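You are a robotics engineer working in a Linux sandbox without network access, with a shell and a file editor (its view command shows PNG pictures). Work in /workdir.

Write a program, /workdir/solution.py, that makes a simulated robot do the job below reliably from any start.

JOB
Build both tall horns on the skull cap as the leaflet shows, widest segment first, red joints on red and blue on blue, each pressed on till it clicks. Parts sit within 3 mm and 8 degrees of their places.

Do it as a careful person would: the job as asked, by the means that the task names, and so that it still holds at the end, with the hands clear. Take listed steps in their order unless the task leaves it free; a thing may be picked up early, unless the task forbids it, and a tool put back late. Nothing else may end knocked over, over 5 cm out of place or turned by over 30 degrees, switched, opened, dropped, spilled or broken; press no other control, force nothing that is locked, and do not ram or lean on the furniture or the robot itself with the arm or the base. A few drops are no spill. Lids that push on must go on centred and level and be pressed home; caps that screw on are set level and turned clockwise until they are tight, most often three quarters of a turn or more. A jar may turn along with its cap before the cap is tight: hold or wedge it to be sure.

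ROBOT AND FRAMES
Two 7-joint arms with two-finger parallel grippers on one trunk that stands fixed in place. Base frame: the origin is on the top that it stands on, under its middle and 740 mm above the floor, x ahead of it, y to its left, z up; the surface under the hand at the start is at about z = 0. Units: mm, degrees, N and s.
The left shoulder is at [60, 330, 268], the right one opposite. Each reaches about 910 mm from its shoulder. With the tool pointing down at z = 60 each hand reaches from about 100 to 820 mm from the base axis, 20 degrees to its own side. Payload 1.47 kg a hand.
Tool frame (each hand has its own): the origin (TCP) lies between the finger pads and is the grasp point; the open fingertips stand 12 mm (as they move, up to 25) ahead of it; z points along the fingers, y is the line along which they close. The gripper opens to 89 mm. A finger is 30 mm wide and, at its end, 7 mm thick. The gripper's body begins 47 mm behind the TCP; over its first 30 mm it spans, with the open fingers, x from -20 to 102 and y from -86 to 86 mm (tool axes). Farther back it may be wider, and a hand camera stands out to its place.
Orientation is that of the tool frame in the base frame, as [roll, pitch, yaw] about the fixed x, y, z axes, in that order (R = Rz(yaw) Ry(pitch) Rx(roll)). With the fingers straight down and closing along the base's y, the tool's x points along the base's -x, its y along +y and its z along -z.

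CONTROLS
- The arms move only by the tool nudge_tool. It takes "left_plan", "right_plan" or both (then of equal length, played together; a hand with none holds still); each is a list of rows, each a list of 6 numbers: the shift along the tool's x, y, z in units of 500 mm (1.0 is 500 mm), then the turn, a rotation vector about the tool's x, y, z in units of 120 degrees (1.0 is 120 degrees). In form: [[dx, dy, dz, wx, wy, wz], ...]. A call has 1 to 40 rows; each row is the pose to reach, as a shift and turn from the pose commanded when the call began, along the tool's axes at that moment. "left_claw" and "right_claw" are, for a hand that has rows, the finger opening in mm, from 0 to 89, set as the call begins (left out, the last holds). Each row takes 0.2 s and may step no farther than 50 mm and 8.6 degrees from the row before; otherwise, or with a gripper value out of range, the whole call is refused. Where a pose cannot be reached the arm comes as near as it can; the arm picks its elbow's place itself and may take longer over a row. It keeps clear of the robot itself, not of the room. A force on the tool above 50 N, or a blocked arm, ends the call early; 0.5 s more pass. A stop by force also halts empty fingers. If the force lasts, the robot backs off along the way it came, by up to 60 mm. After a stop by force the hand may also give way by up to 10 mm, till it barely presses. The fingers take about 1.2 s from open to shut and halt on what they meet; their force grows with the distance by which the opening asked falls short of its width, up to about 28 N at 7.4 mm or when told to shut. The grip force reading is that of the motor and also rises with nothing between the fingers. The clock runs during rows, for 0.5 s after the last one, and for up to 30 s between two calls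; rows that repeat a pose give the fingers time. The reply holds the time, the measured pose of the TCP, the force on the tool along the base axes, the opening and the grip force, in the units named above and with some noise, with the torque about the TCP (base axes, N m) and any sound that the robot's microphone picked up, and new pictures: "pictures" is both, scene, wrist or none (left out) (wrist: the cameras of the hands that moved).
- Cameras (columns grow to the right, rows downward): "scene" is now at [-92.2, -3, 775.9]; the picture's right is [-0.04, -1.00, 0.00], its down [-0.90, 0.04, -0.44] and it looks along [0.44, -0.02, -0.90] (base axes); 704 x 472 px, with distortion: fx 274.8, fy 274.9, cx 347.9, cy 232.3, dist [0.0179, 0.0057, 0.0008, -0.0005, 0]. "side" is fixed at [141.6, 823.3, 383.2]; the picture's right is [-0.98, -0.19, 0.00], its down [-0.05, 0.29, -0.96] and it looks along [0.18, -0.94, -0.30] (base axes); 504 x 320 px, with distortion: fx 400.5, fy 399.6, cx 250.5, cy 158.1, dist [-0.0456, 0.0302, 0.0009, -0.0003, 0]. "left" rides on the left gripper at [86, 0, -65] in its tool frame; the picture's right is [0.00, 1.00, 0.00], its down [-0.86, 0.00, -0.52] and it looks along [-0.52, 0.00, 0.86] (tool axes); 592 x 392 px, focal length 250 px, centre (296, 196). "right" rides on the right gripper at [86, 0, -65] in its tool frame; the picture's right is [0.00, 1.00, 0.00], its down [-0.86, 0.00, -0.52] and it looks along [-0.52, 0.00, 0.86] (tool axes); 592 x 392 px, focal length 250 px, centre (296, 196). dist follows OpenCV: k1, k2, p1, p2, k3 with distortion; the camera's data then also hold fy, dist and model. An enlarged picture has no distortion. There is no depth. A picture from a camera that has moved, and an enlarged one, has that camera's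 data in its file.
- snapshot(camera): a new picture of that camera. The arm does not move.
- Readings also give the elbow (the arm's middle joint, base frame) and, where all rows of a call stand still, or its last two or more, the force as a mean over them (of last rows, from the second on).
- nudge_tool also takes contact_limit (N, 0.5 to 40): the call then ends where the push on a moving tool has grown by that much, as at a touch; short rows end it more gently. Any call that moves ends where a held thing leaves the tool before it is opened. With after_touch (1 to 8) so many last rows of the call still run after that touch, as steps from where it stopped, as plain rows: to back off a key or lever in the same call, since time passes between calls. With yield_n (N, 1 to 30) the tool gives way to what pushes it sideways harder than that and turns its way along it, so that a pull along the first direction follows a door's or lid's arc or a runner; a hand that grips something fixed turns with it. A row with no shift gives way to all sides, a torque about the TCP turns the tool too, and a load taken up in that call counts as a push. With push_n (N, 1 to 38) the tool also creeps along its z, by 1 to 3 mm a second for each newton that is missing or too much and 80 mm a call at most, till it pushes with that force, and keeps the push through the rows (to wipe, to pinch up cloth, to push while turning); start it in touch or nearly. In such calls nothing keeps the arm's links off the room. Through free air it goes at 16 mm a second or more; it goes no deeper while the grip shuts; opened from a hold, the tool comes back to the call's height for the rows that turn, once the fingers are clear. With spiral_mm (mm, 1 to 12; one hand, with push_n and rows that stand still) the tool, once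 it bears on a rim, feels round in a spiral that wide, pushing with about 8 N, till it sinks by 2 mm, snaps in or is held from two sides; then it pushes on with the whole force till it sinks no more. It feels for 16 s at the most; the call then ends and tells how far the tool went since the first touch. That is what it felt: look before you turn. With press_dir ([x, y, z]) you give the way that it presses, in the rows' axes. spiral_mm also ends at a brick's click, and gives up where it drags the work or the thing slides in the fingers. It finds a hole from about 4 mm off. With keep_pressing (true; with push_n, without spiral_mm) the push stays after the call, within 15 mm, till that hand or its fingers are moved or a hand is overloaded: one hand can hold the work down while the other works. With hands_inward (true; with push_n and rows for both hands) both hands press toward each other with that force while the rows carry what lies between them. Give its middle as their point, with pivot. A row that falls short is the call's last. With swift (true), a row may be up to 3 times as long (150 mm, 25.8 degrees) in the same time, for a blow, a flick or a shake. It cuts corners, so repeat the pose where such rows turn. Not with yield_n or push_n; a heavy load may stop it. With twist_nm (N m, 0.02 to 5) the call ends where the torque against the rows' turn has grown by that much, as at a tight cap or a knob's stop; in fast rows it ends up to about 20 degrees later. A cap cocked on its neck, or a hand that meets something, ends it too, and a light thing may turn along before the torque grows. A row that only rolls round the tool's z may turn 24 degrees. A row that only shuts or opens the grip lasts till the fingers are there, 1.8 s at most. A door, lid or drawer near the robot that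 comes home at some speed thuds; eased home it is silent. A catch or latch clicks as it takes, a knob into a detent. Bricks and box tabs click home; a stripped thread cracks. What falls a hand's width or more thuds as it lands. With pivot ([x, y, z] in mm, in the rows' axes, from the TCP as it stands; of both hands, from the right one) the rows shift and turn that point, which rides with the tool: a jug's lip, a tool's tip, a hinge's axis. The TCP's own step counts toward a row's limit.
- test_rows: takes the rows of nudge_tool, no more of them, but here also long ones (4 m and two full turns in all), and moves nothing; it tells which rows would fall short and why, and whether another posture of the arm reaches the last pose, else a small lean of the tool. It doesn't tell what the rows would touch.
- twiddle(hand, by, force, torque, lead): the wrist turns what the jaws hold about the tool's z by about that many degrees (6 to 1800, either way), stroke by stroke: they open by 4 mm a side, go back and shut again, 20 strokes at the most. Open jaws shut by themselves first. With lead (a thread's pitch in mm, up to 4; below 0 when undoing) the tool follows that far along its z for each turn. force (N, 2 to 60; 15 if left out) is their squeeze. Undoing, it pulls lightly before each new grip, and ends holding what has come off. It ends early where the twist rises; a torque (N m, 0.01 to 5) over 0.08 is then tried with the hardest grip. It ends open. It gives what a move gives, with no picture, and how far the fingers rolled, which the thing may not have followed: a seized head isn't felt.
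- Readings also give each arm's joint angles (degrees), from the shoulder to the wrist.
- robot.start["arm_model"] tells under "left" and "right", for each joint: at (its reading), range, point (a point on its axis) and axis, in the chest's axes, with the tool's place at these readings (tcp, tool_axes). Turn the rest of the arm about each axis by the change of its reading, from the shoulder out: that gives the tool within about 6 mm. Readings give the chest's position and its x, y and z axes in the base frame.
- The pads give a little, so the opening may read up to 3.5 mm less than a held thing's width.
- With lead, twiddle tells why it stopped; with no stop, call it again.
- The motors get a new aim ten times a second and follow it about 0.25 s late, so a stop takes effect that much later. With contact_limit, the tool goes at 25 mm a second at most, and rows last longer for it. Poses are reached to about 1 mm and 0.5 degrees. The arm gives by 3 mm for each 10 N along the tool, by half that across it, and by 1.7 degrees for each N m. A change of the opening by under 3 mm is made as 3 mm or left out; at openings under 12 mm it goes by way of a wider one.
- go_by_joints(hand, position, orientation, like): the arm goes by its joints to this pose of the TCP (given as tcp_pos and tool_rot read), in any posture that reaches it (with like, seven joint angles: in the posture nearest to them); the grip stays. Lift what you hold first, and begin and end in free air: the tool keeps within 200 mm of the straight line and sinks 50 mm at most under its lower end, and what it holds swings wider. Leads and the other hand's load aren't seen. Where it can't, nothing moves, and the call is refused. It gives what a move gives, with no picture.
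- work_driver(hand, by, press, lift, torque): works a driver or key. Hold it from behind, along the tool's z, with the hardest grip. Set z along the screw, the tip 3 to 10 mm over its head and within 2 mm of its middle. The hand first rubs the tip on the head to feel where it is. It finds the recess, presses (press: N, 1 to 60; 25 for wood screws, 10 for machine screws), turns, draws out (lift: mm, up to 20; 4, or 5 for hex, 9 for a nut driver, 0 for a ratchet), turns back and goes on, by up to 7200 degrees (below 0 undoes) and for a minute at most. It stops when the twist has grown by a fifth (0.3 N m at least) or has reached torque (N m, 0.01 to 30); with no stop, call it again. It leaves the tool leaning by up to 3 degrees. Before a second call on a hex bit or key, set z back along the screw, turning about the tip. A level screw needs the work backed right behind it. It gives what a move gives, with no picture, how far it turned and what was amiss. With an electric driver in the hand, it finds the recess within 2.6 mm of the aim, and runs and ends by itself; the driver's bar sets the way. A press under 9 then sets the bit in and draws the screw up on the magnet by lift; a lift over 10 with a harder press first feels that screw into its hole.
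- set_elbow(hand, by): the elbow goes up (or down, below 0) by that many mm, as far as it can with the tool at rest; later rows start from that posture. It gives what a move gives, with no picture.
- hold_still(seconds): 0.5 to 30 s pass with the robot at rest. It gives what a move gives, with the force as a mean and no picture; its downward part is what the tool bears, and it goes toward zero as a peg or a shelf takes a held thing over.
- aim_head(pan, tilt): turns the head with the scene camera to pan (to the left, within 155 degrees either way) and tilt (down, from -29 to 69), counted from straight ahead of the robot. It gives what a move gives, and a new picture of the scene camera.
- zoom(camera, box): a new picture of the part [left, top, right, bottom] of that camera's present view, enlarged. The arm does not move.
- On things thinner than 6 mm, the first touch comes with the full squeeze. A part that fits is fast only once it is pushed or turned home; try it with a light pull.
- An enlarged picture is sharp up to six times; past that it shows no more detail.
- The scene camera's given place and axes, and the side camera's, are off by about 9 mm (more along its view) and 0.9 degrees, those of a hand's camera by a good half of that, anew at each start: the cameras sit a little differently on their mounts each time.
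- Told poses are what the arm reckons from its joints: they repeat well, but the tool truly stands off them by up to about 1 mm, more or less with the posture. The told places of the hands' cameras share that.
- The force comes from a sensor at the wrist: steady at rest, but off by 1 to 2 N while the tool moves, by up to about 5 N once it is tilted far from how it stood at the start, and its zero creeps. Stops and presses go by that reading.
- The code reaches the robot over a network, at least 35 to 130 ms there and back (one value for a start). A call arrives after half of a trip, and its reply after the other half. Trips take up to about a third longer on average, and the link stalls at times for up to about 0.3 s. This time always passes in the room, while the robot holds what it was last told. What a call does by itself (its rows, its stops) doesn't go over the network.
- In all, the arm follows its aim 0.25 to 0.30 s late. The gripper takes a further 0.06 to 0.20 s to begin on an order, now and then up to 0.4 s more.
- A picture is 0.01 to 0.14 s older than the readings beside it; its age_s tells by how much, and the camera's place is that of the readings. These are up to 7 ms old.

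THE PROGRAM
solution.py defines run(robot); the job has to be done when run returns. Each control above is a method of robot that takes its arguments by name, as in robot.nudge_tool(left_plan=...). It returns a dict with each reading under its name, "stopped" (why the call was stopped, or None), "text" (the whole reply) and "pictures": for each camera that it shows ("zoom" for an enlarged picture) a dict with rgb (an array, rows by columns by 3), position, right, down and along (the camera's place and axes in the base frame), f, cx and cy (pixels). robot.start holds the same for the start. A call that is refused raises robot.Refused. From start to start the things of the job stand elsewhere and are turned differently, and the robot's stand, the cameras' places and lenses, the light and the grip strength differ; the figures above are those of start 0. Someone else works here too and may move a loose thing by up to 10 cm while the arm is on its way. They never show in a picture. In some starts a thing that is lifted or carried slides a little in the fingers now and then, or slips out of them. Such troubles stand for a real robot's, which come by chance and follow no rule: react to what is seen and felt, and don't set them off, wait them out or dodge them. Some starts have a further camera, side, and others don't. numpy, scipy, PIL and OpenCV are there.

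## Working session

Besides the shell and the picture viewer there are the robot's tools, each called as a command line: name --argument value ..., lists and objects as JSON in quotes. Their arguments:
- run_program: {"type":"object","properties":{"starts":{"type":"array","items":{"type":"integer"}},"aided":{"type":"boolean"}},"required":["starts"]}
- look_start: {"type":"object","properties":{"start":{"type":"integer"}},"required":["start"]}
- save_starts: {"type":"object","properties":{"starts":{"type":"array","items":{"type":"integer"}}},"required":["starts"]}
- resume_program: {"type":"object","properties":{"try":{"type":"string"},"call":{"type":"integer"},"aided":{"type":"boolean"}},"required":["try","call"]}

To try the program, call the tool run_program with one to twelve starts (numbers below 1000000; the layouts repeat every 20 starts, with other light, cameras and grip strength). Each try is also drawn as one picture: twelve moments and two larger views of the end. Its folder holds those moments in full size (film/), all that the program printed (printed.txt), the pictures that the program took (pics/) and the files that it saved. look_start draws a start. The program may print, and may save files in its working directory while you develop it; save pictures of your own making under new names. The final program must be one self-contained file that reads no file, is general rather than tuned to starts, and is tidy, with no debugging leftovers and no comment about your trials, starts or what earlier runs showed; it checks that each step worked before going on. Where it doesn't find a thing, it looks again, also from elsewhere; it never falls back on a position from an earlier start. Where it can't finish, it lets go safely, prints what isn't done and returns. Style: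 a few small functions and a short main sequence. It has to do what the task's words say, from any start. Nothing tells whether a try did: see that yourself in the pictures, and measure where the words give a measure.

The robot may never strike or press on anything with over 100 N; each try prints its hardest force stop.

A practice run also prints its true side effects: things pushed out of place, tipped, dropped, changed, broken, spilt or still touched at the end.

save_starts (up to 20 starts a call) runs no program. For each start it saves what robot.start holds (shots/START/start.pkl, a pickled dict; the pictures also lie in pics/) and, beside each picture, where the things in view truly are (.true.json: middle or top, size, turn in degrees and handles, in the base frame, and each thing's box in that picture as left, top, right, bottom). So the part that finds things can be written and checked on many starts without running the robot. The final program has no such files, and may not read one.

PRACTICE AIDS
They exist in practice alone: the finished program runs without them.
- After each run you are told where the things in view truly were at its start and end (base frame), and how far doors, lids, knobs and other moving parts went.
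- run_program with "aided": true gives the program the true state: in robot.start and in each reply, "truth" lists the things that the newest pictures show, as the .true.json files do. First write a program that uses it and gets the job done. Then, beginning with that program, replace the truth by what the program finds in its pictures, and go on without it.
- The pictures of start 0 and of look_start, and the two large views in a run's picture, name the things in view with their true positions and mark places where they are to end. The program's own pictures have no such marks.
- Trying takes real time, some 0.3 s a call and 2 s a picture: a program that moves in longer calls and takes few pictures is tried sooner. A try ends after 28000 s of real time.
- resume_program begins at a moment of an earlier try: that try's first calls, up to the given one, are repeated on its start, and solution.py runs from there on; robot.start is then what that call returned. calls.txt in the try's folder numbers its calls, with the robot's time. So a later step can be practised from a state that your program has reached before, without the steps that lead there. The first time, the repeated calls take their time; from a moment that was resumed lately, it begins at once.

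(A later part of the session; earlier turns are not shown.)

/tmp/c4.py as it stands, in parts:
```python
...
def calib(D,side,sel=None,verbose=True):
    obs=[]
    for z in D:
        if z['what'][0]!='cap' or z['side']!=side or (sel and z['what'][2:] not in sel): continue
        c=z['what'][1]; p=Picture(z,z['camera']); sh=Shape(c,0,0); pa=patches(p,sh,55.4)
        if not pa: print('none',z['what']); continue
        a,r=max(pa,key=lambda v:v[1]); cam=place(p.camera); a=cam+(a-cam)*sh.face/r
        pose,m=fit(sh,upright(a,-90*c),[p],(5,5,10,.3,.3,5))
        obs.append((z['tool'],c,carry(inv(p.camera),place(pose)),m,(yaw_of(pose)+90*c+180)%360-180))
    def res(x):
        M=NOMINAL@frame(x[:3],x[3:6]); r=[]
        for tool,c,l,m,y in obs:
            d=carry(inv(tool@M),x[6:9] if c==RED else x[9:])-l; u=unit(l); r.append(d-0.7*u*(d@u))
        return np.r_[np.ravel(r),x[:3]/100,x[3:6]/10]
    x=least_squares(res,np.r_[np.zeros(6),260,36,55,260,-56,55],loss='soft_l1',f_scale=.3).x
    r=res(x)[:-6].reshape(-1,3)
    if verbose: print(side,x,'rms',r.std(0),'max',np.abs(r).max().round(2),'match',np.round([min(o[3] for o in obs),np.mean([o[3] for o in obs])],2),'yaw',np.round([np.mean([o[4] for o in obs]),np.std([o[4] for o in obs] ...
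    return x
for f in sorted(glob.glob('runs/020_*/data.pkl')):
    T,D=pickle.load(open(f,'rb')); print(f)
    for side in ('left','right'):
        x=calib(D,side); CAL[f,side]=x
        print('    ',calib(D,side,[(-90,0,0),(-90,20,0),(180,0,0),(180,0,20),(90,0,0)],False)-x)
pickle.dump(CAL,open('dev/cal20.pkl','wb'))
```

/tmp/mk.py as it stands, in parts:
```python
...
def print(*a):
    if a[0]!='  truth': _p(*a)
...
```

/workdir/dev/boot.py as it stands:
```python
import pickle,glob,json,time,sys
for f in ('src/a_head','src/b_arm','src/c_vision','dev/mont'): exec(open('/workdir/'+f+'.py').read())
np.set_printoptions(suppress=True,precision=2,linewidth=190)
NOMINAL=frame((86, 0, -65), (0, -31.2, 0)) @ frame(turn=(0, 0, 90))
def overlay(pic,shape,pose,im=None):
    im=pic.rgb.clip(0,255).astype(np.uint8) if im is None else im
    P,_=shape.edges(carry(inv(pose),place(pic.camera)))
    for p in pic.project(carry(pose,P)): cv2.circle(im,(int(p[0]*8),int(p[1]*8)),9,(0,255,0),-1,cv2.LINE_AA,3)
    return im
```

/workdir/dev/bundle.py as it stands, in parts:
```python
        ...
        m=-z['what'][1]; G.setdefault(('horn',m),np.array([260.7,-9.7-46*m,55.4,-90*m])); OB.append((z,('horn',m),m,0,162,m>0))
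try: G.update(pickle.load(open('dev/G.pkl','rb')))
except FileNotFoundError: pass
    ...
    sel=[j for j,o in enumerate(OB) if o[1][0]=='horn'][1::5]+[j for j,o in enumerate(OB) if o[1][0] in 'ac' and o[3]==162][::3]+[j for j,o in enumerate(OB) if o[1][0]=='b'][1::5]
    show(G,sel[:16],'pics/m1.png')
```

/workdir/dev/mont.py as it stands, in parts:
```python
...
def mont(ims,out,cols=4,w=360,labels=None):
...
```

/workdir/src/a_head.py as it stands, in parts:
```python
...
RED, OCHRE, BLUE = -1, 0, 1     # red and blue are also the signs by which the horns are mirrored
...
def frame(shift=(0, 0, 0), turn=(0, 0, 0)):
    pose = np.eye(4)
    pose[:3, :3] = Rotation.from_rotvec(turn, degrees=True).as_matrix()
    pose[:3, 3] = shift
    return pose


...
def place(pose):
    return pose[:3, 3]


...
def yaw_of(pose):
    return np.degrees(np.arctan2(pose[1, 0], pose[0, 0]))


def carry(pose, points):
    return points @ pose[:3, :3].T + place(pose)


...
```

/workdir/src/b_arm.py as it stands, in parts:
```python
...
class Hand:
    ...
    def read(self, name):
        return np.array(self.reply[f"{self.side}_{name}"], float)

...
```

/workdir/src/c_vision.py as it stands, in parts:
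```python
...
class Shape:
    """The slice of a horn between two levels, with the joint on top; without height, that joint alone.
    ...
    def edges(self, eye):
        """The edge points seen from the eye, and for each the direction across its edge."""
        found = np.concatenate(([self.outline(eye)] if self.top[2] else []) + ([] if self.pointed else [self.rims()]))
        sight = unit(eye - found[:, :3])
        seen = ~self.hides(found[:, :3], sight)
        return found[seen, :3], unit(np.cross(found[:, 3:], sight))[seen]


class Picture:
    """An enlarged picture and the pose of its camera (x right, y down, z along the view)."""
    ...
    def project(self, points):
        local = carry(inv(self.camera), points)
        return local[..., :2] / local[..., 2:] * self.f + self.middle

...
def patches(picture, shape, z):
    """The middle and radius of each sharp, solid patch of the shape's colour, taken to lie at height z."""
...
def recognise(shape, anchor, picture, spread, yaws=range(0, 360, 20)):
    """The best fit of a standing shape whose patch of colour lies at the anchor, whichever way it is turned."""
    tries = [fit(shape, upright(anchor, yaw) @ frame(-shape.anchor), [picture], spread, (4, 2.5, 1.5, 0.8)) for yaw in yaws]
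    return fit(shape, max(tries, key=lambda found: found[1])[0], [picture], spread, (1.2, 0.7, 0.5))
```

run_program --starts '[25,33,39]' --aided true

```text
start 25: the program ran to its end; ended at 95 s after 78 calls; force stops 0; side effects: none; picture: runs/024_start25/film.png
truly, at the start (base frame, mm): red-jointed horn segment middle [365.0, 230.0, 27.0], turned -81.0 degrees; red-jointed horn segment middle [274.0, 281.0, 27.0], turned -62.0 degrees; red-jointed horn segment middle [194.0, 164.0, 27.0], turned -71.0 degrees; red-jointed horn segment middle [363.0, 319.0, 26.0], turned -109.0 degrees; red-jointed horn segment middle [195.0, 254.0, 26.0], turned -104.0 degrees; red-jointed horn segment middle [361.0, 144.0, 26.0], turned -64.0 degrees; red-jointed horn tip middle [283.0, 183.0, 36.0], turned -125.0 degrees; blue-jointed horn segment middle [275.0, -300.0, 27.0], turned -68.0 degrees; blue-jointed horn segment middle [361.0, -161.0, 27.0], turned -69.0 degrees; blue-jointed horn segment middle [361.0, -339.0, 27.0], turned -92.0 degrees; blue-jointed horn segment middle [278.0, -210.0, 26.0], turned -104.0 degrees; blue-jointed horn segment middle [366.0, -255.0, 26.0], turned -106.0 degrees; blue-jointed horn segment middle [193.0, -274.0, 26.0], turned -107.0 degrees; blue-jointed horn tip middle [200.0, -181.0, 36.0], turned -94.0 degrees; tall horn leaflet middle [559.0, 46.0, 133.0], turned -90.0 degrees; skull cap middle [260.0, -10.0, 37.0], turned -90.0 degrees
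truly, at the end (base frame, mm): red-jointed horn segment middle [365.0, 230.0, 27.0], turned -81.0 degrees; red-jointed horn segment middle [274.0, 281.0, 27.0], turned -62.0 degrees; red-jointed horn segment middle [194.0, 164.0, 27.0], turned -71.0 degrees; red-jointed horn segment middle [363.0, 319.0, 26.0], turned -109.0 degrees; red-jointed horn segment middle [195.0, 254.0, 26.0], turned -104.0 degrees; red-jointed horn segment middle [361.0, 144.0, 26.0], turned -64.0 degrees; red-jointed horn tip middle [283.0, 183.0, 36.0], turned -125.0 degrees; blue-jointed horn segment middle [275.0, -300.0, 27.0], turned -68.0 degrees; blue-jointed horn segment middle [361.0, -161.0, 27.0], turned -69.0 degrees; blue-jointed horn segment middle [361.0, -339.0, 27.0], turned -92.0 degrees; blue-jointed horn segment middle [278.0, -210.0, 26.0], turned -104.0 degrees; blue-jointed horn segment middle [366.0, -255.0, 26.0], turned -106.0 degrees; blue-jointed horn segment middle [193.0, -274.0, 26.0], turned -107.0 degrees; blue-jointed horn tip middle [200.0, -181.0, 36.0], turned -94.0 degrees; bath lid middle [296.0, 500.0, 42.0], turned -90.0 degrees
15
[171, 173, 365, 289]
[330, 173, 524, 289]
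94.7

start 33: the program ran to its end; ended at 95 s after 78 calls; force stops 0; side effects: none; picture: runs/024_start33/film.png
truly, at the start (base frame, mm): red-jointed horn segment middle [365.0, 230.0, 27.0], turned -81.0 degrees; red-jointed horn segment middle [274.0, 281.0, 27.0], turned -62.0 degrees; red-jointed horn segment middle [194.0, 164.0, 27.0], turned -71.0 degrees; red-jointed horn segment middle [363.0, 320.0, 26.0], turned -109.0 degrees; red-jointed horn segment middle [195.0, 254.0, 26.0], turned -104.0 degrees; red-jointed horn segment middle [361.0, 144.0, 26.0], turned -64.0 degrees; red-jointed horn tip middle [283.0, 183.0, 36.0], turned -125.0 degrees; blue-jointed horn segment middle [275.0, -300.0, 27.0], turned -67.0 degrees; blue-jointed horn segment middle [361.0, -161.0, 27.0], turned -69.0 degrees; blue-jointed horn segment middle [361.0, -339.0, 27.0], turned -92.0 degrees; blue-jointed horn segment middle [278.0, -210.0, 26.0], turned -104.0 degrees; blue-jointed horn segment middle [366.0, -255.0, 26.0], turned -105.0 degrees; blue-jointed horn segment middle [194.0, -274.0, 26.0], turned -107.0 degrees; blue-jointed horn tip middle [200.0, -181.0, 36.0], turned -94.0 degrees; tall horn leaflet middle [531.0, -46.0, 133.0], turned -89.0 degrees; skull cap middle [260.0, -10.0, 37.0], turned -90.0 degrees
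truly, at the end (base frame, mm): red-jointed horn segment middle [343.0, 209.0, 27.0], turned -80.0 degrees; red-jointed horn segment middle [274.0, 281.0, 27.0], turned -62.0 degrees; red-jointed horn segment middle [194.0, 164.0, 27.0], turned -71.0 degrees; red-jointed horn segment middle [363.0, 320.0, 26.0], turned -109.0 degrees; red-jointed horn segment middle [195.0, 254.0, 26.0], turned -104.0 degrees; red-jointed horn segment middle [361.0, 144.0, 26.0], turned -64.0 degrees; red-jointed horn tip middle [283.0, 183.0, 36.0], turned -125.0 degrees; blue-jointed horn segment middle [275.0, -300.0, 27.0], turned -67.0 degrees; blue-jointed horn segment middle [361.0, -161.0, 27.0], turned -69.0 degrees; blue-jointed horn segment middle [361.0, -339.0, 27.0], turned -92.0 degrees; blue-jointed horn segment middle [278.0, -210.0, 26.0], turned -104.0 degrees; blue-jointed horn segment middle [366.0, -255.0, 26.0], turned -105.0 degrees; blue-jointed horn segment middle [194.0, -274.0, 26.0], turned -107.0 degrees; blue-jointed horn tip middle [200.0, -181.0, 36.0], turned -94.0 degrees; bath lid middle [296.0, 500.0, 42.0], turned -90.0 degrees
15
[117, 155, 371, 307]
[325, 155, 579, 308]
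95.0

start 39: the program ran to its end; ended at 89 s after 78 calls; force stops 0; side effects: none; picture: runs/024_start39/film.png
truly, at the start (base frame, mm): red-jointed horn segment middle [365.0, 230.0, 27.0], turned -81.0 degrees; red-jointed horn segment middle [274.0, 281.0, 27.0], turned -62.0 degrees; red-jointed horn segment middle [194.0, 164.0, 27.0], turned -71.0 degrees; red-jointed horn segment middle [363.0, 320.0, 26.0], turned -109.0 degrees; red-jointed horn segment middle [195.0, 254.0, 26.0], turned -104.0 degrees; red-jointed horn segment middle [361.0, 144.0, 26.0], turned -64.0 degrees; red-jointed horn tip middle [283.0, 183.0, 36.0], turned -125.0 degrees; blue-jointed horn segment middle [275.0, -300.0, 27.0], turned -67.0 degrees; blue-jointed horn segment middle [361.0, -161.0, 27.0], turned -69.0 degrees; blue-jointed horn segment middle [361.0, -339.0, 27.0], turned -92.0 degrees; blue-jointed horn segment middle [278.0, -210.0, 26.0], turned -104.0 degrees; blue-jointed horn segment middle [366.0, -255.0, 26.0], turned -105.0 degrees; blue-jointed horn segment middle [194.0, -274.0, 26.0], turned -107.0 degrees; blue-jointed horn tip middle [200.0, -181.0, 36.0], turned -94.0 degrees; tall horn leaflet middle [537.0, -12.0, 133.0], turned -91.0 degrees; skull cap middle [260.0, -10.0, 37.0], turned -90.0 degrees
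truly, at the end (base frame, mm): red-jointed horn segment middle [365.0, 230.0, 27.0], turned -81.0 degrees; red-jointed horn segment middle [274.0, 281.0, 27.0], turned -62.0 degrees; red-jointed horn segment middle [194.0, 164.0, 27.0], turned -71.0 degrees; red-jointed horn segment middle [363.0, 320.0, 26.0], turned -109.0 degrees; red-jointed horn segment middle [195.0, 254.0, 26.0], turned -104.0 degrees; red-jointed horn segment middle [361.0, 144.0, 26.0], turned -64.0 degrees; red-jointed horn tip middle [283.0, 183.0, 36.0], turned -125.0 degrees; blue-jointed horn segment middle [275.0, -300.0, 27.0], turned -67.0 degrees; blue-jointed horn segment middle [361.0, -161.0, 27.0], turned -69.0 degrees; blue-jointed horn segment middle [361.0, -339.0, 27.0], turned -92.0 degrees; blue-jointed horn segment middle [278.0, -210.0, 26.0], turned -104.0 degrees; blue-jointed horn segment middle [366.0, -255.0, 26.0], turned -105.0 degrees; blue-jointed horn segment middle [194.0, -274.0, 26.0], turned -107.0 degrees; blue-jointed horn tip middle [200.0, -181.0, 36.0], turned -94.0 degrees; bath lid middle [296.0, 500.0, 42.0], turned -90.0 degrees
15
[165, 172, 366, 292]
[329, 171, 530, 292]
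89.5
```

```bash
cd /workdir && cat > /tmp/c3.py <<'E'
exec(open('dev/boot.py').read())
ims=[]
for f in sorted(glob.glob('runs/02[02]_*/data.pkl')):
    T,D=pickle.load(open(f,'rb')); t=time.time()
    for z in D[1:3]:
        p=Picture(z,z['camera']); im=z['rgb'].copy()
        for c,lv,col in ((RED,0,(0,0,0)),(BLUE,0,(0,255,255)),(RED,6,(255,0,255))):
            sh=Shape(c,lv,1 if lv==0 else 8)
            for q,r,s in patches(p,sh,9.4+sh.anchor[2]):
                u=p.project(q).astype(int); cv2.circle(im,tuple(u.tolist()),3,col,-1); cv2.putText(im,f'{r:.1f} {s*100:.0f}',(u[0]+10,u[1]+(25 if lv else -10)),0,0.55,col,2)
        ims.append(im[40:340])
    print(f,time.time()-t)
mont(ims[4:6]+ims[8:],'pics/m1.png',3,620)
E
python3 /tmp/c3.py
```

```text
runs/020_start1/data.pkl 0.11591005325317383
runs/020_start14/data.pkl 0.08885598182678223
runs/020_start2/data.pkl 0.10305190086364746
runs/020_start3/data.pkl 0.1005239486694336
runs/020_start7/data.pkl 0.11157822608947754
runs/020_start8/data.pkl 0.10293436050415039
```

View /workdir/pics/m1.png

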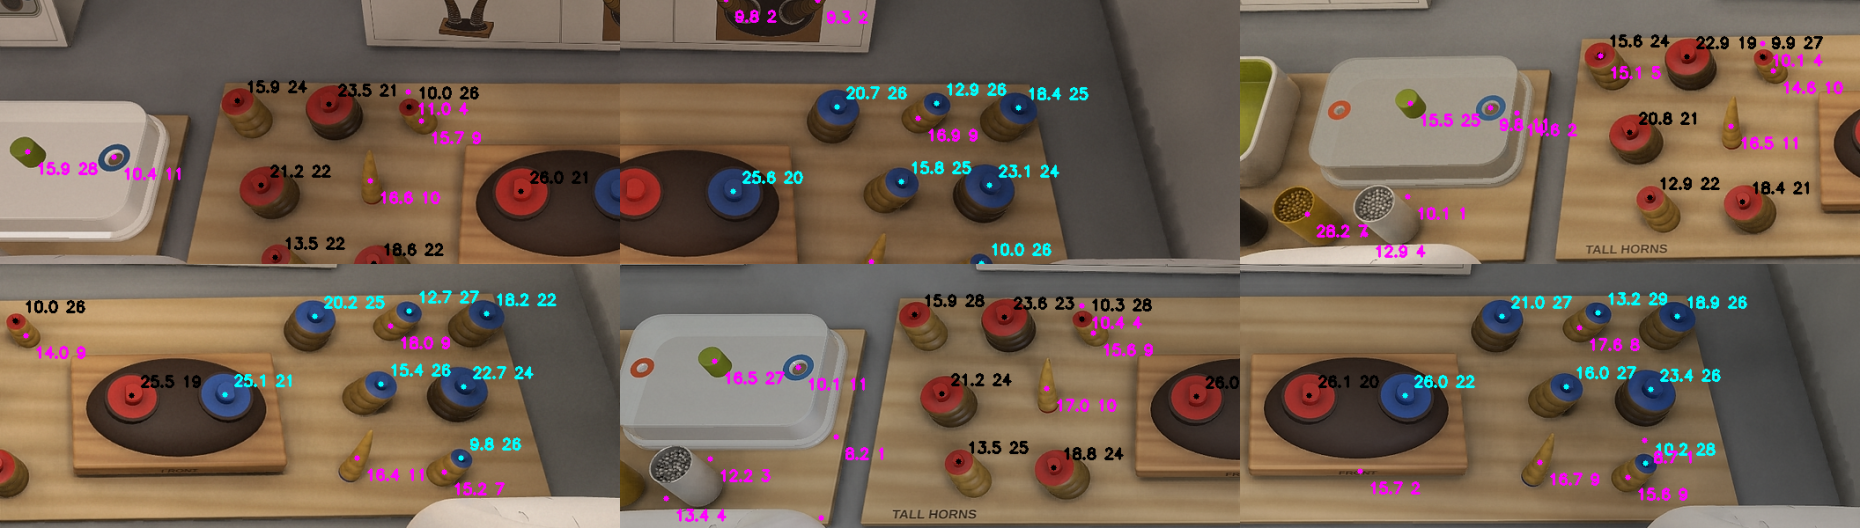

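```bash
cd /workdir && sed -i "s/runs\/02\[02\]_/runs\/024_/; s/ims\[4:6\]+ims\[8:\]/ims/; s/im\[40:340\]/im[40:400]/" /tmp/c3.py && python3 /tmp/c3.py && python3 - <<'E'
s=open('/tmp/c4.py').read()
s=s.replace("a,r=max(pa,","a,r,_=max(pa,").replace("runs/020_*","runs/02[04]_*").replace("260,36,55,260,-56,55]","*(cc+[0,46,0]),*(cc-[0,46,0])]").replace("print(f)","print(f); cc=np.r_[T[-1]['centre'][:2],55]")
s=s.replace("        print('    ',calib","        if 0: print('    ',calib").replace("(sel and z['what'][2:] not in sel)","z['what'][3]==-20")
open('/tmp/c4.py','w').write(s)
E
python3 /tmp/c4.py | grep -v runs
```

```text
runs/024_start25/data.pkl 0.10555243492126465
runs/024_start33/data.pkl 0.09365534782409668
runs/024_start39/data.pkl 0.10096096992492676
left [  1.03   3.74  -0.23   0.64  -0.4    0.91 259.81  35.88  54.43 259.13 -56.25  54.93] rms [0.09 0.15 0.07] max 0.35 match [0.6  0.65] yaw [0.1 0.4]
right [ -1.21  -3.82 -12.79   0.14  -0.13  -0.36 259.89  36.11  55.18 260.11 -56.1   55.14] rms [0.06 0.11 0.06] max 0.27 match [0.6  0.66] yaw [-0.1  0.2]
left [  1.62   1.04   5.42   0.25  -0.29  -0.39 260.05  36.47  54.51 260.3  -55.75  54.46] rms [0.08 0.1  0.08] max 0.21 match [0.57 0.66] yaw [0.1 0.5]
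right [  2.98  -0.22  -6.4   -0.34  -0.42   0.52 259.89  36.12  54.49 260.08 -56.1   54.42] rms [0.06 0.05 0.09] max 0.19 match [0.6  0.67] yaw [0.1 0.3]
left [ -1.58  -2.9    2.77   0.23  -0.33  -0.49 259.62  36.25  55.14 260.06 -56.05  54.96] rms [0.05 0.11 0.05] max 0.19 match [0.58 0.66] yaw [-0.   0.4]
none ('cap', -1, 180, 0, 20)
right [  2.04   1.67  -0.74  -0.04   0.4    0.21 259.33  35.96  55.47 259.61 -56.1   55.15] rms [0.11 0.11 0.1 ] max 0.26 match [0.52 0.61] yaw [-0.1  0.4]
left [  1.38   0.7   -1.16   0.2   -0.1   -0.17 260.18  36.53  56.06 260.67 -55.65  56.2 ] rms [0.1  0.14 0.04] max 0.33 match [0.59 0.66] yaw [-0.1  0.4]
right [  0.31   3.97  -8.81  -0.51   0.42   0.48 260.42  36.22  54.74 260.15 -56.18  54.79] rms [0.08 0.09 0.08] max 0.2 match [0.58 0.67] yaw [-0.   0.4]
left [  -1.85    0.27   -2.2     0.25    0.21   -0.18  309.22  -64.4    55.33  308.97 -156.47   55.25] rms [0.03 0.11 0.04] max 0.18 match [0.56 0.63] yaw [-0.3  0.5]
right [  -4.84    0.2    -1.03    0.25    0.1     0.19  309.69  -63.73   54.55  309.72 -155.86   54.57] rms [0.08 0.07 0.03] max 0.15 match [0.6  0.66] yaw [0.1 0.4]
left [  -1.55   -4.12   -0.21   -0.27   -0.16    0.24  310.71  -13.56   55.5   310.   -105.94   55.48] rms [0.08 0.07 0.07] max 0.16 match [0.63 0.7 ] yaw [-0.   0.4]
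right [   0.83    3.27   -4.57    0.39    0.47    0.14  309.89  -13.58   55.39  309.76 -105.66   55.36] rms [0.04 0.06 0.06] max 0.12 match [0.55 0.62] yaw [-0.1  0.5]
left [ -0.31   5.84  -2.13  -0.04  -0.38   0.07 259.72  36.4   55.41 259.93 -55.77  55.17] rms [0.06 0.11 0.06] max 0.2 match [0.62 0.68] yaw [0.1 0.4]
right [  1.15  -0.63  -2.71   0.04   0.42  -0.33 260.11  35.98  54.96 260.37 -56.3   54.98] rms [0.08 0.1  0.07] max 0.24 match [0.65 0.71] yaw [-0.2  0.4]
left [  0.13  -0.7   15.28  -0.08  -0.28   0.1  259.84  35.7   55.23 259.85 -56.55  55.18] rms [0.13 0.18 0.07] max 0.36 match [0.64 0.73] yaw [0.  0.4]
right [ -0.9   -1.88  -9.19   0.24   0.27  -0.18 259.72  36.44  55.55 260.13 -55.73  55.36] rms [0.06 0.06 0.06] max 0.14 match [0.62 0.68] yaw [0.  0.5]
left [  1.26  -2.61   0.38   0.25  -0.01  -0.5  258.69  35.5   56.05 259.28 -56.49  55.98] rms [0.08 0.13 0.07] max 0.3 match [0.59 0.67] yaw [-0.   0.4]
right [ -3.87   1.1    8.34   0.34  -0.29   0.1  260.13  36.11  54.68 259.81 -56.13  54.79] rms [0.05 0.09 0.06] max 0.18 match [0.58 0.68] yaw [0.1 0.3]
```

View /workdir/pics/m1.png

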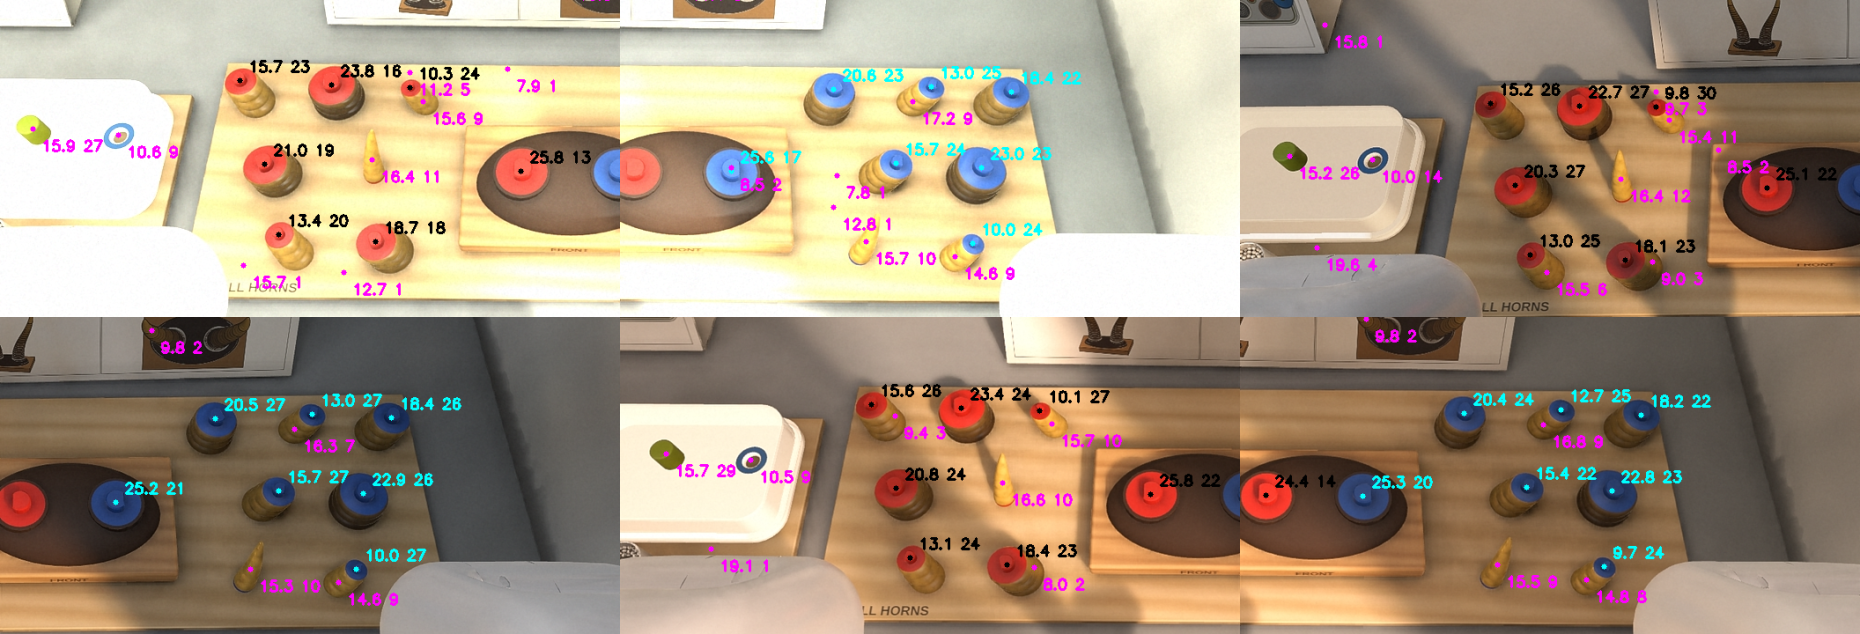

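```bash
cd /workdir && cat > /tmp/c7.py <<'E'
exec(open('dev/boot.py').read())
CAL=pickle.load(open('dev/cal20.pkl','rb'))
def shp(i): k=i%7; return Shape(BLUE if i>6 else RED,k,k+1 if k<6 else 8)
def tyaw(T,i): return T[i]['yaw']+(180 if i<7 else 0)
wrap=lambda a:(a+180)%360-180
ims=[];lab=[]
for f in sorted(glob.glob('runs/02[04]_*/data.pkl')):
    T,D=pickle.load(open(f,'rb')); o=[]; t=time.time()
    for z in D:
        if z['what'][0]!='part': continue
        i=z['what'][1]; x=CAL[f,z['side']]; p=Picture(z,z['tool']@NOMINAL@frame(x[:3],x[3:6])); sh=shp(i); b=(x[8]+x[11])/2-46
        pa=patches(p,sh,b+sh.anchor[2]); a=min(pa,key=lambda v:norm(v[0][:2]-T[i]['centre'][:2]))[0]
        pose,m=recognise(sh,a,p,(5,5,1,.3,.3,15))
        wrong=max(recognise(Shape(sh.colour,k,k+1),a,p,(5,5,1,.3,.3,15))[1] for k in (i%7-1,i%7+1) if 0<=k<6) if i%7<6 and 'start1/' in f or 'start25' in f and i%7<6 else 0
        o.append(f"{i}:{wrap(yaw_of(pose)-tyaw(T,i)):+.1f}/{m:.2f}/z{pose[2,3]-b:+.1f}"+(f"/w{wrong:.2f}" if wrong else '')+(f"({pose[0,3]:.1f},{pose[1,3]:.1f})" if i%7==6 else ''))
        if 'start2/' in f or 'start33' in f: ims.append(overlay(p,sh,pose)); lab.append(i)
    print(f[9:-9],*o,round(time.time()-t,1))
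    o=[]
    tiles=[Picture(z,z['camera']) for z in D[1:3]]
    for i in range(14):
        sh=shp(i); p=tiles[int(T[i]['centre'][1]<0)]
        a=min(patches(p,sh,9.4+sh.anchor[2]),key=lambda v:norm(v[0][:2]-T[i]['centre'][:2]-(place(Picture(D[0],D[0]['camera']).camera)*0)[:2]))[0]
        pose,m=recognise(sh,a,p,(5,5,1,.3,.3,15)); o.append(f"{wrap(yaw_of(pose)-tyaw(T,i)):+.0f}/{m:.2f}")
    print('    scene',*o)
mont(ims,'pics/m1.png',6,300,lab)
E
time python3 /tmp/c7.py
```

```text
start1 0:+0.3/0.60/z-0.8/w0.22 1:+0.2/0.59/z-0.9/w0.25 2:+2.4/0.64/z-0.4/w0.26 6:-0.5/0.55/z+0.1(277.9,184.8) 6:+2.0/0.69/z-0.1(277.7,184.5) 7:-2.8/0.56/z-0.6/w0.21 8:-1.7/0.52/z-0.2/w0.22 9:-2.3/0.58/z-0.0/w0.26 13:-1.6/0.55/z+0.3(195.3,-180.0) 13:+1.3/0.43/z+0.8(195.3,-180.6) 6.9
    scene +120/0.20 +23/0.21 -11/0.27 -95/0.22 +104/0.21 -2/0.21 -2/0.57 -117/0.20 -58/0.23 -36/0.19 -23/0.19 +6/0.20 +4/0.25 +2/0.55
start14 0:+1.1/0.60/z-0.4 1:+0.4/0.59/z-0.3 2:+1.9/0.59/z-0.2 6:+1.0/0.58/z+0.3(277.9,185.3) 6:+1.7/0.73/z-0.1(277.7,185.3) 7:-0.6/0.46/z-0.7 8:-5.1/0.47/z-0.4 9:-2.7/0.53/z+0.0 13:-2.0/0.56/z+0.1(195.4,-180.1) 13:+1.0/0.41/z+0.8(195.4,-180.7) 3.6
    scene +1/0.41 +2/0.45 +0/0.47 +0/0.39 +1/0.44 -1/0.38 +2/0.34 -1/0.42 +1/0.42 -1/0.38 -0/0.44 -0/0.40 -0/0.37 +0/0.41
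start2 0:+0.5/0.61/z-0.4 1:-0.2/0.61/z-0.4 2:+1.9/0.62/z-0.2 6:+1.7/0.58/z+0.3(277.8,185.2) 6:+1.6/0.68/z-0.2(277.4,185.1) 7:-0.6/0.49/z-1.2 8:-5.0/0.51/z-0.6 9:-2.9/0.58/z-0.2 13:-3.0/0.55/z+0.2(195.3,-180.0) 13:+2.1/0.41/z+0.3(194.9,-180.5) 3.2
    scene +16/0.40 +2/0.43 -1/0.52 -2/0.41 -2/0.50 -2/0.40 -0/0.42 +21/0.36 -0/0.35 +2/0.37 +1/0.43 +0/0.36 +1/0.37 +1/0.38
start3 0:+0.4/0.59/z-0.4 1:+0.2/0.60/z-0.4 2:+1.9/0.65/z-0.6 6:+0.2/0.46/z+0.6(278.1,185.7) 6:+2.5/0.68/z+0.1(277.5,185.3) 7:-1.4/0.54/z-0.4 8:-2.3/0.54/z-0.1 9:-2.2/0.63/z+0.4 13:-1.7/0.58/z+0.3(195.5,-180.5) 13:+1.1/0.48/z+0.3(195.3,-180.5) 3.2
    scene +36/0.34 +11/0.30 +4/0.38 +1/0.34 +1/0.36 +0/0.31 +1/0.39 +1/0.29 -2/0.35 -0/0.40 +0/0.42 -1/0.41 +1/0.39 +2/0.49
start7 0:+0.2/0.60/z-1.0 1:+0.6/0.57/z-0.5 2:+1.8/0.53/z-0.5 6:+0.6/0.58/z+0.0(327.5,85.0) 6:+2.4/0.65/z+0.3(327.3,84.6) 7:+0.6/0.58/z-0.6 8:-3.4/0.56/z-0.1 9:-2.1/0.59/z-0.1 13:-0.5/0.58/z+0.3(245.0,-280.1) 13:+2.3/0.46/z+0.8(245.0,-280.9) 3.1
    scene +101/0.23 +24/0.27 -8/0.28 -144/0.22 -136/0.22 +2/0.27 +1/0.55 +49/0.27 -11/0.25 +8/0.23 +0/0.22 +4/0.24 +4/0.25 +2/0.60
start8 0:-0.3/0.62/z-0.2 1:-0.6/0.61/z-0.3 2:+1.1/0.61/z-0.2 6:+0.2/0.50/z+0.2(328.5,135.8) 6:+0.1/0.60/z-0.2(328.8,135.3) 7:-0.9/0.57/z-0.8 8:-2.5/0.55/z-0.5 9:-2.5/0.61/z-0.2 13:-1.6/0.57/z+0.2(245.3,-229.7) 13:+1.3/0.43/z+0.6(245.0,-230.0) 3.2
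    scene +7/0.43 -0/0.55 -1/0.56 -1/0.43 -0/0.47 -1/0.38 -3/0.36 -1/0.36 -1/0.44 +0/0.51 +1/0.53 +0/0.45 +0/0.38 -0/0.38
start25 0:+0.7/0.58/z-0.7/w0.23 5:+0.5/0.58/z-0.7/w0.20 6:+1.7/0.54/z+0.2(277.7,185.2) 6:+1.5/0.69/z+0.0(277.7,185.1) 7:+0.3/0.59/z-0.6/w0.25 13:-0.8/0.52/z+0.3(195.2,-180.6) 13:+0.1/0.52/z+0.1(194.8,-180.1) 2.9
    scene +33/0.33 +6/0.36 +3/0.36 -2/0.36 -1/0.42 -1/0.32 -1/0.51 +28/0.33 -11/0.32 -2/0.28 -2/0.38 -2/0.30 +1/0.34 -1/0.51
start33 0:+1.2/0.60/z-0.3 5:-1.2/0.62/z-0.2 6:-0.7/0.43/z+1.0(278.4,185.2) 6:+0.7/0.56/z-0.3(278.7,184.6) 7:-1.5/0.53/z-0.9 13:-1.0/0.53/z+0.1(195.5,-180.2) 13:+1.9/0.56/z+0.1(194.9,-179.8) 2.1
    scene +136/0.20 +23/0.20 +9/0.23 +103/0.20 +107/0.26 -2/0.25 -1/0.22 +48/0.21 -16/0.21 -3/0.20 -4/0.18 +6/0.16 +33/0.21 +3/0.47
start39 0:+1.0/0.52/z-0.4 5:+14.7/0.51/z-0.8 6:-0.4/0.44/z+0.4(277.7,184.3) 6:+1.0/0.56/z-0.3(277.7,184.2) 7:-0.3/0.61/z-0.6 13:-1.6/0.51/z+0.4(195.2,-180.0) 13:+1.5/0.57/z+0.4(194.6,-180.3) 1.8
    scene +37/0.31 +12/0.32 +5/0.27 -2/0.28 -1/0.35 -3/0.23 -3/0.35 +32/0.30 -10/0.30 -3/0.27 -3/0.31 -1/0.30 -1/0.23 -1/0.38
real	1m6.763s
user	1m6.913s
sys	0m0.511s
```

View /workdir/pics/m1.png

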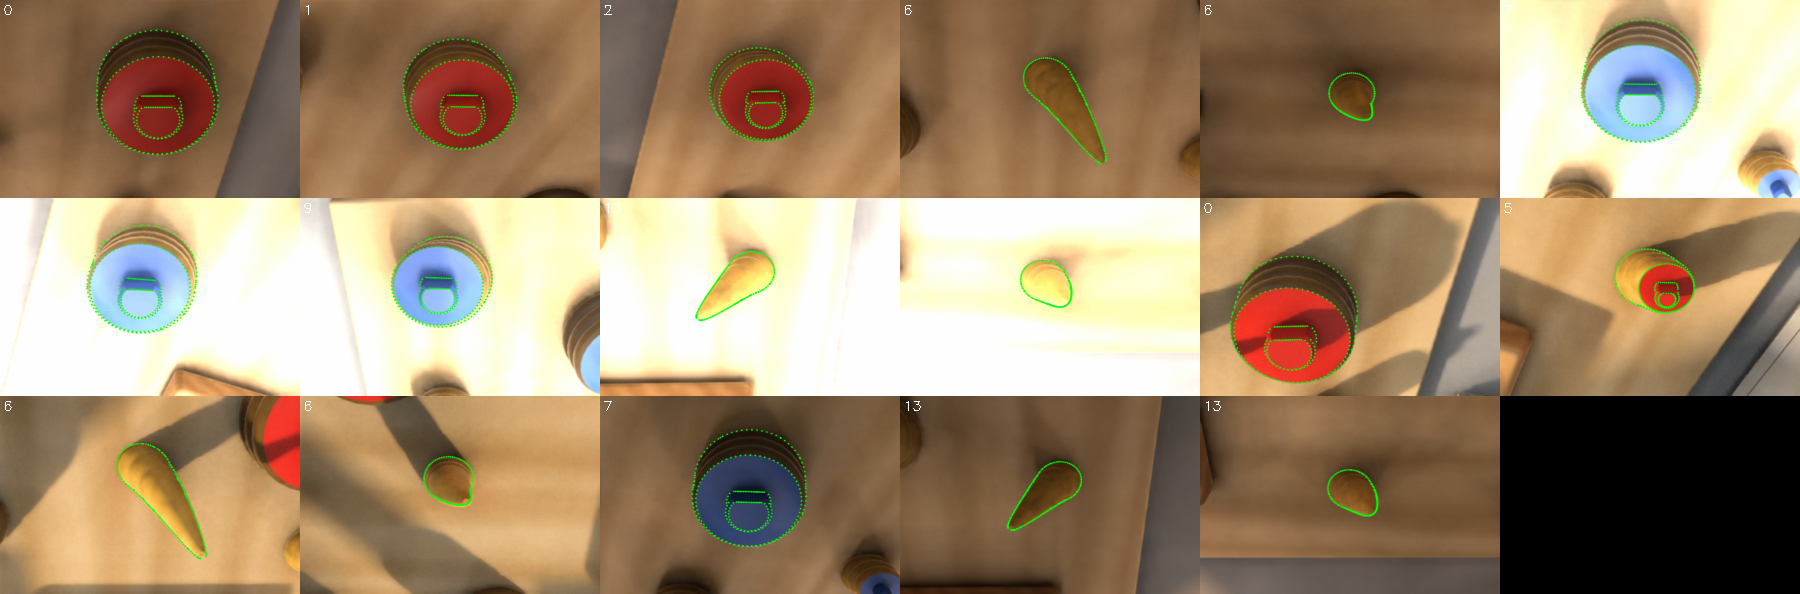

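```bash
cd /workdir && cat > /tmp/c8.py <<'E'
exec(open('dev/boot.py').read())
G=pickle.load(open('dev/G.pkl','rb'))
for k in ('out','ahead','rad','rib','p','face','peg','flat','ph','ch'): print(k,G[k])
t=np.arange(1,9)/8; print(58*t-7.38*np.sin(2*np.pi*t),46*t*t)
CAL=pickle.load(open('dev/cal20.pkl','rb'))
def shp(i): k=i%7; return Shape(BLUE if i>6 else RED,k,k+1 if k<6 else 8)
wrap=lambda a:(a+180)%360-180
ims=[];lab=[]
for f,ii in (('runs/020_start14/data.pkl',(8,2)),('runs/024_start39/data.pkl',(5,)),('runs/020_start1/data.pkl',(7,)),('runs/020_start8/data.pkl',(9,6))):
    T,D=pickle.load(open(f,'rb'))
    for i in ii:
        z=[z for z in D if z['what']==('part',i)][0]
        x=CAL[f,z['side']]; p=Picture(z,z['tool']@NOMINAL@frame(x[:3],x[3:6])); sh=shp(i); b=(x[8]+x[11])/2-46
        a=min(patches(p,sh,b+sh.anchor[2]),key=lambda v:norm(v[0][:2]-T[i]['centre'][:2]))[0]
        pose,m=recognise(sh,a,p,(5,5,1,.3,.3,15))
        u=p.project(a).astype(int); im=cv2.resize(z['rgb'],None,fx=2,fy=2,interpolation=cv2.INTER_CUBIC)
        P,_=sh.edges(carry(inv(pose),place(p.camera)))
        for q in p.project(carry(pose,P)): cv2.circle(im,(int((q[0]*2+.5)*8),int((q[1]*2+.5)*8)),9,(0,255,0),-1,cv2.LINE_AA,3)
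        ims.append(im[max(2*u[1]-340,0):2*u[1]+260,2*u[0]-300:2*u[0]+300])
mont(ims,'pics/m1.png',3,600)
E
python3 /tmp/c8.py
```

```text
out [ 2.    7.17 16.63 29.1  41.53 51.01 56.11 58.07]
ahead [ 0.71  2.88  6.41 11.39 17.97 25.91 35.33 46.22]
rad [24.73 20.54 15.78 13.09 10.12  8.08  5.54  3.12  1.42]
rib [ 2.1   1.52  0.85 -0.24]
p [0.73]
face [24.13 22.94 20.71 18.37 15.92 13.22 10.21]
peg [10.52  9.63  8.71  7.75  6.73  5.59  4.35]
flat [6.61 5.93 5.27 4.96 3.85 3.23 2.2 ]
ph [8.66 9.02 8.96 8.82 8.01 7.89 7.97]
ch [1.25]
[ 2.03  7.12 16.53 29.   41.47 50.88 55.97 58.  ] [ 0.72  2.88  6.47 11.5  17.97 25.88 35.22 46.  ]
```

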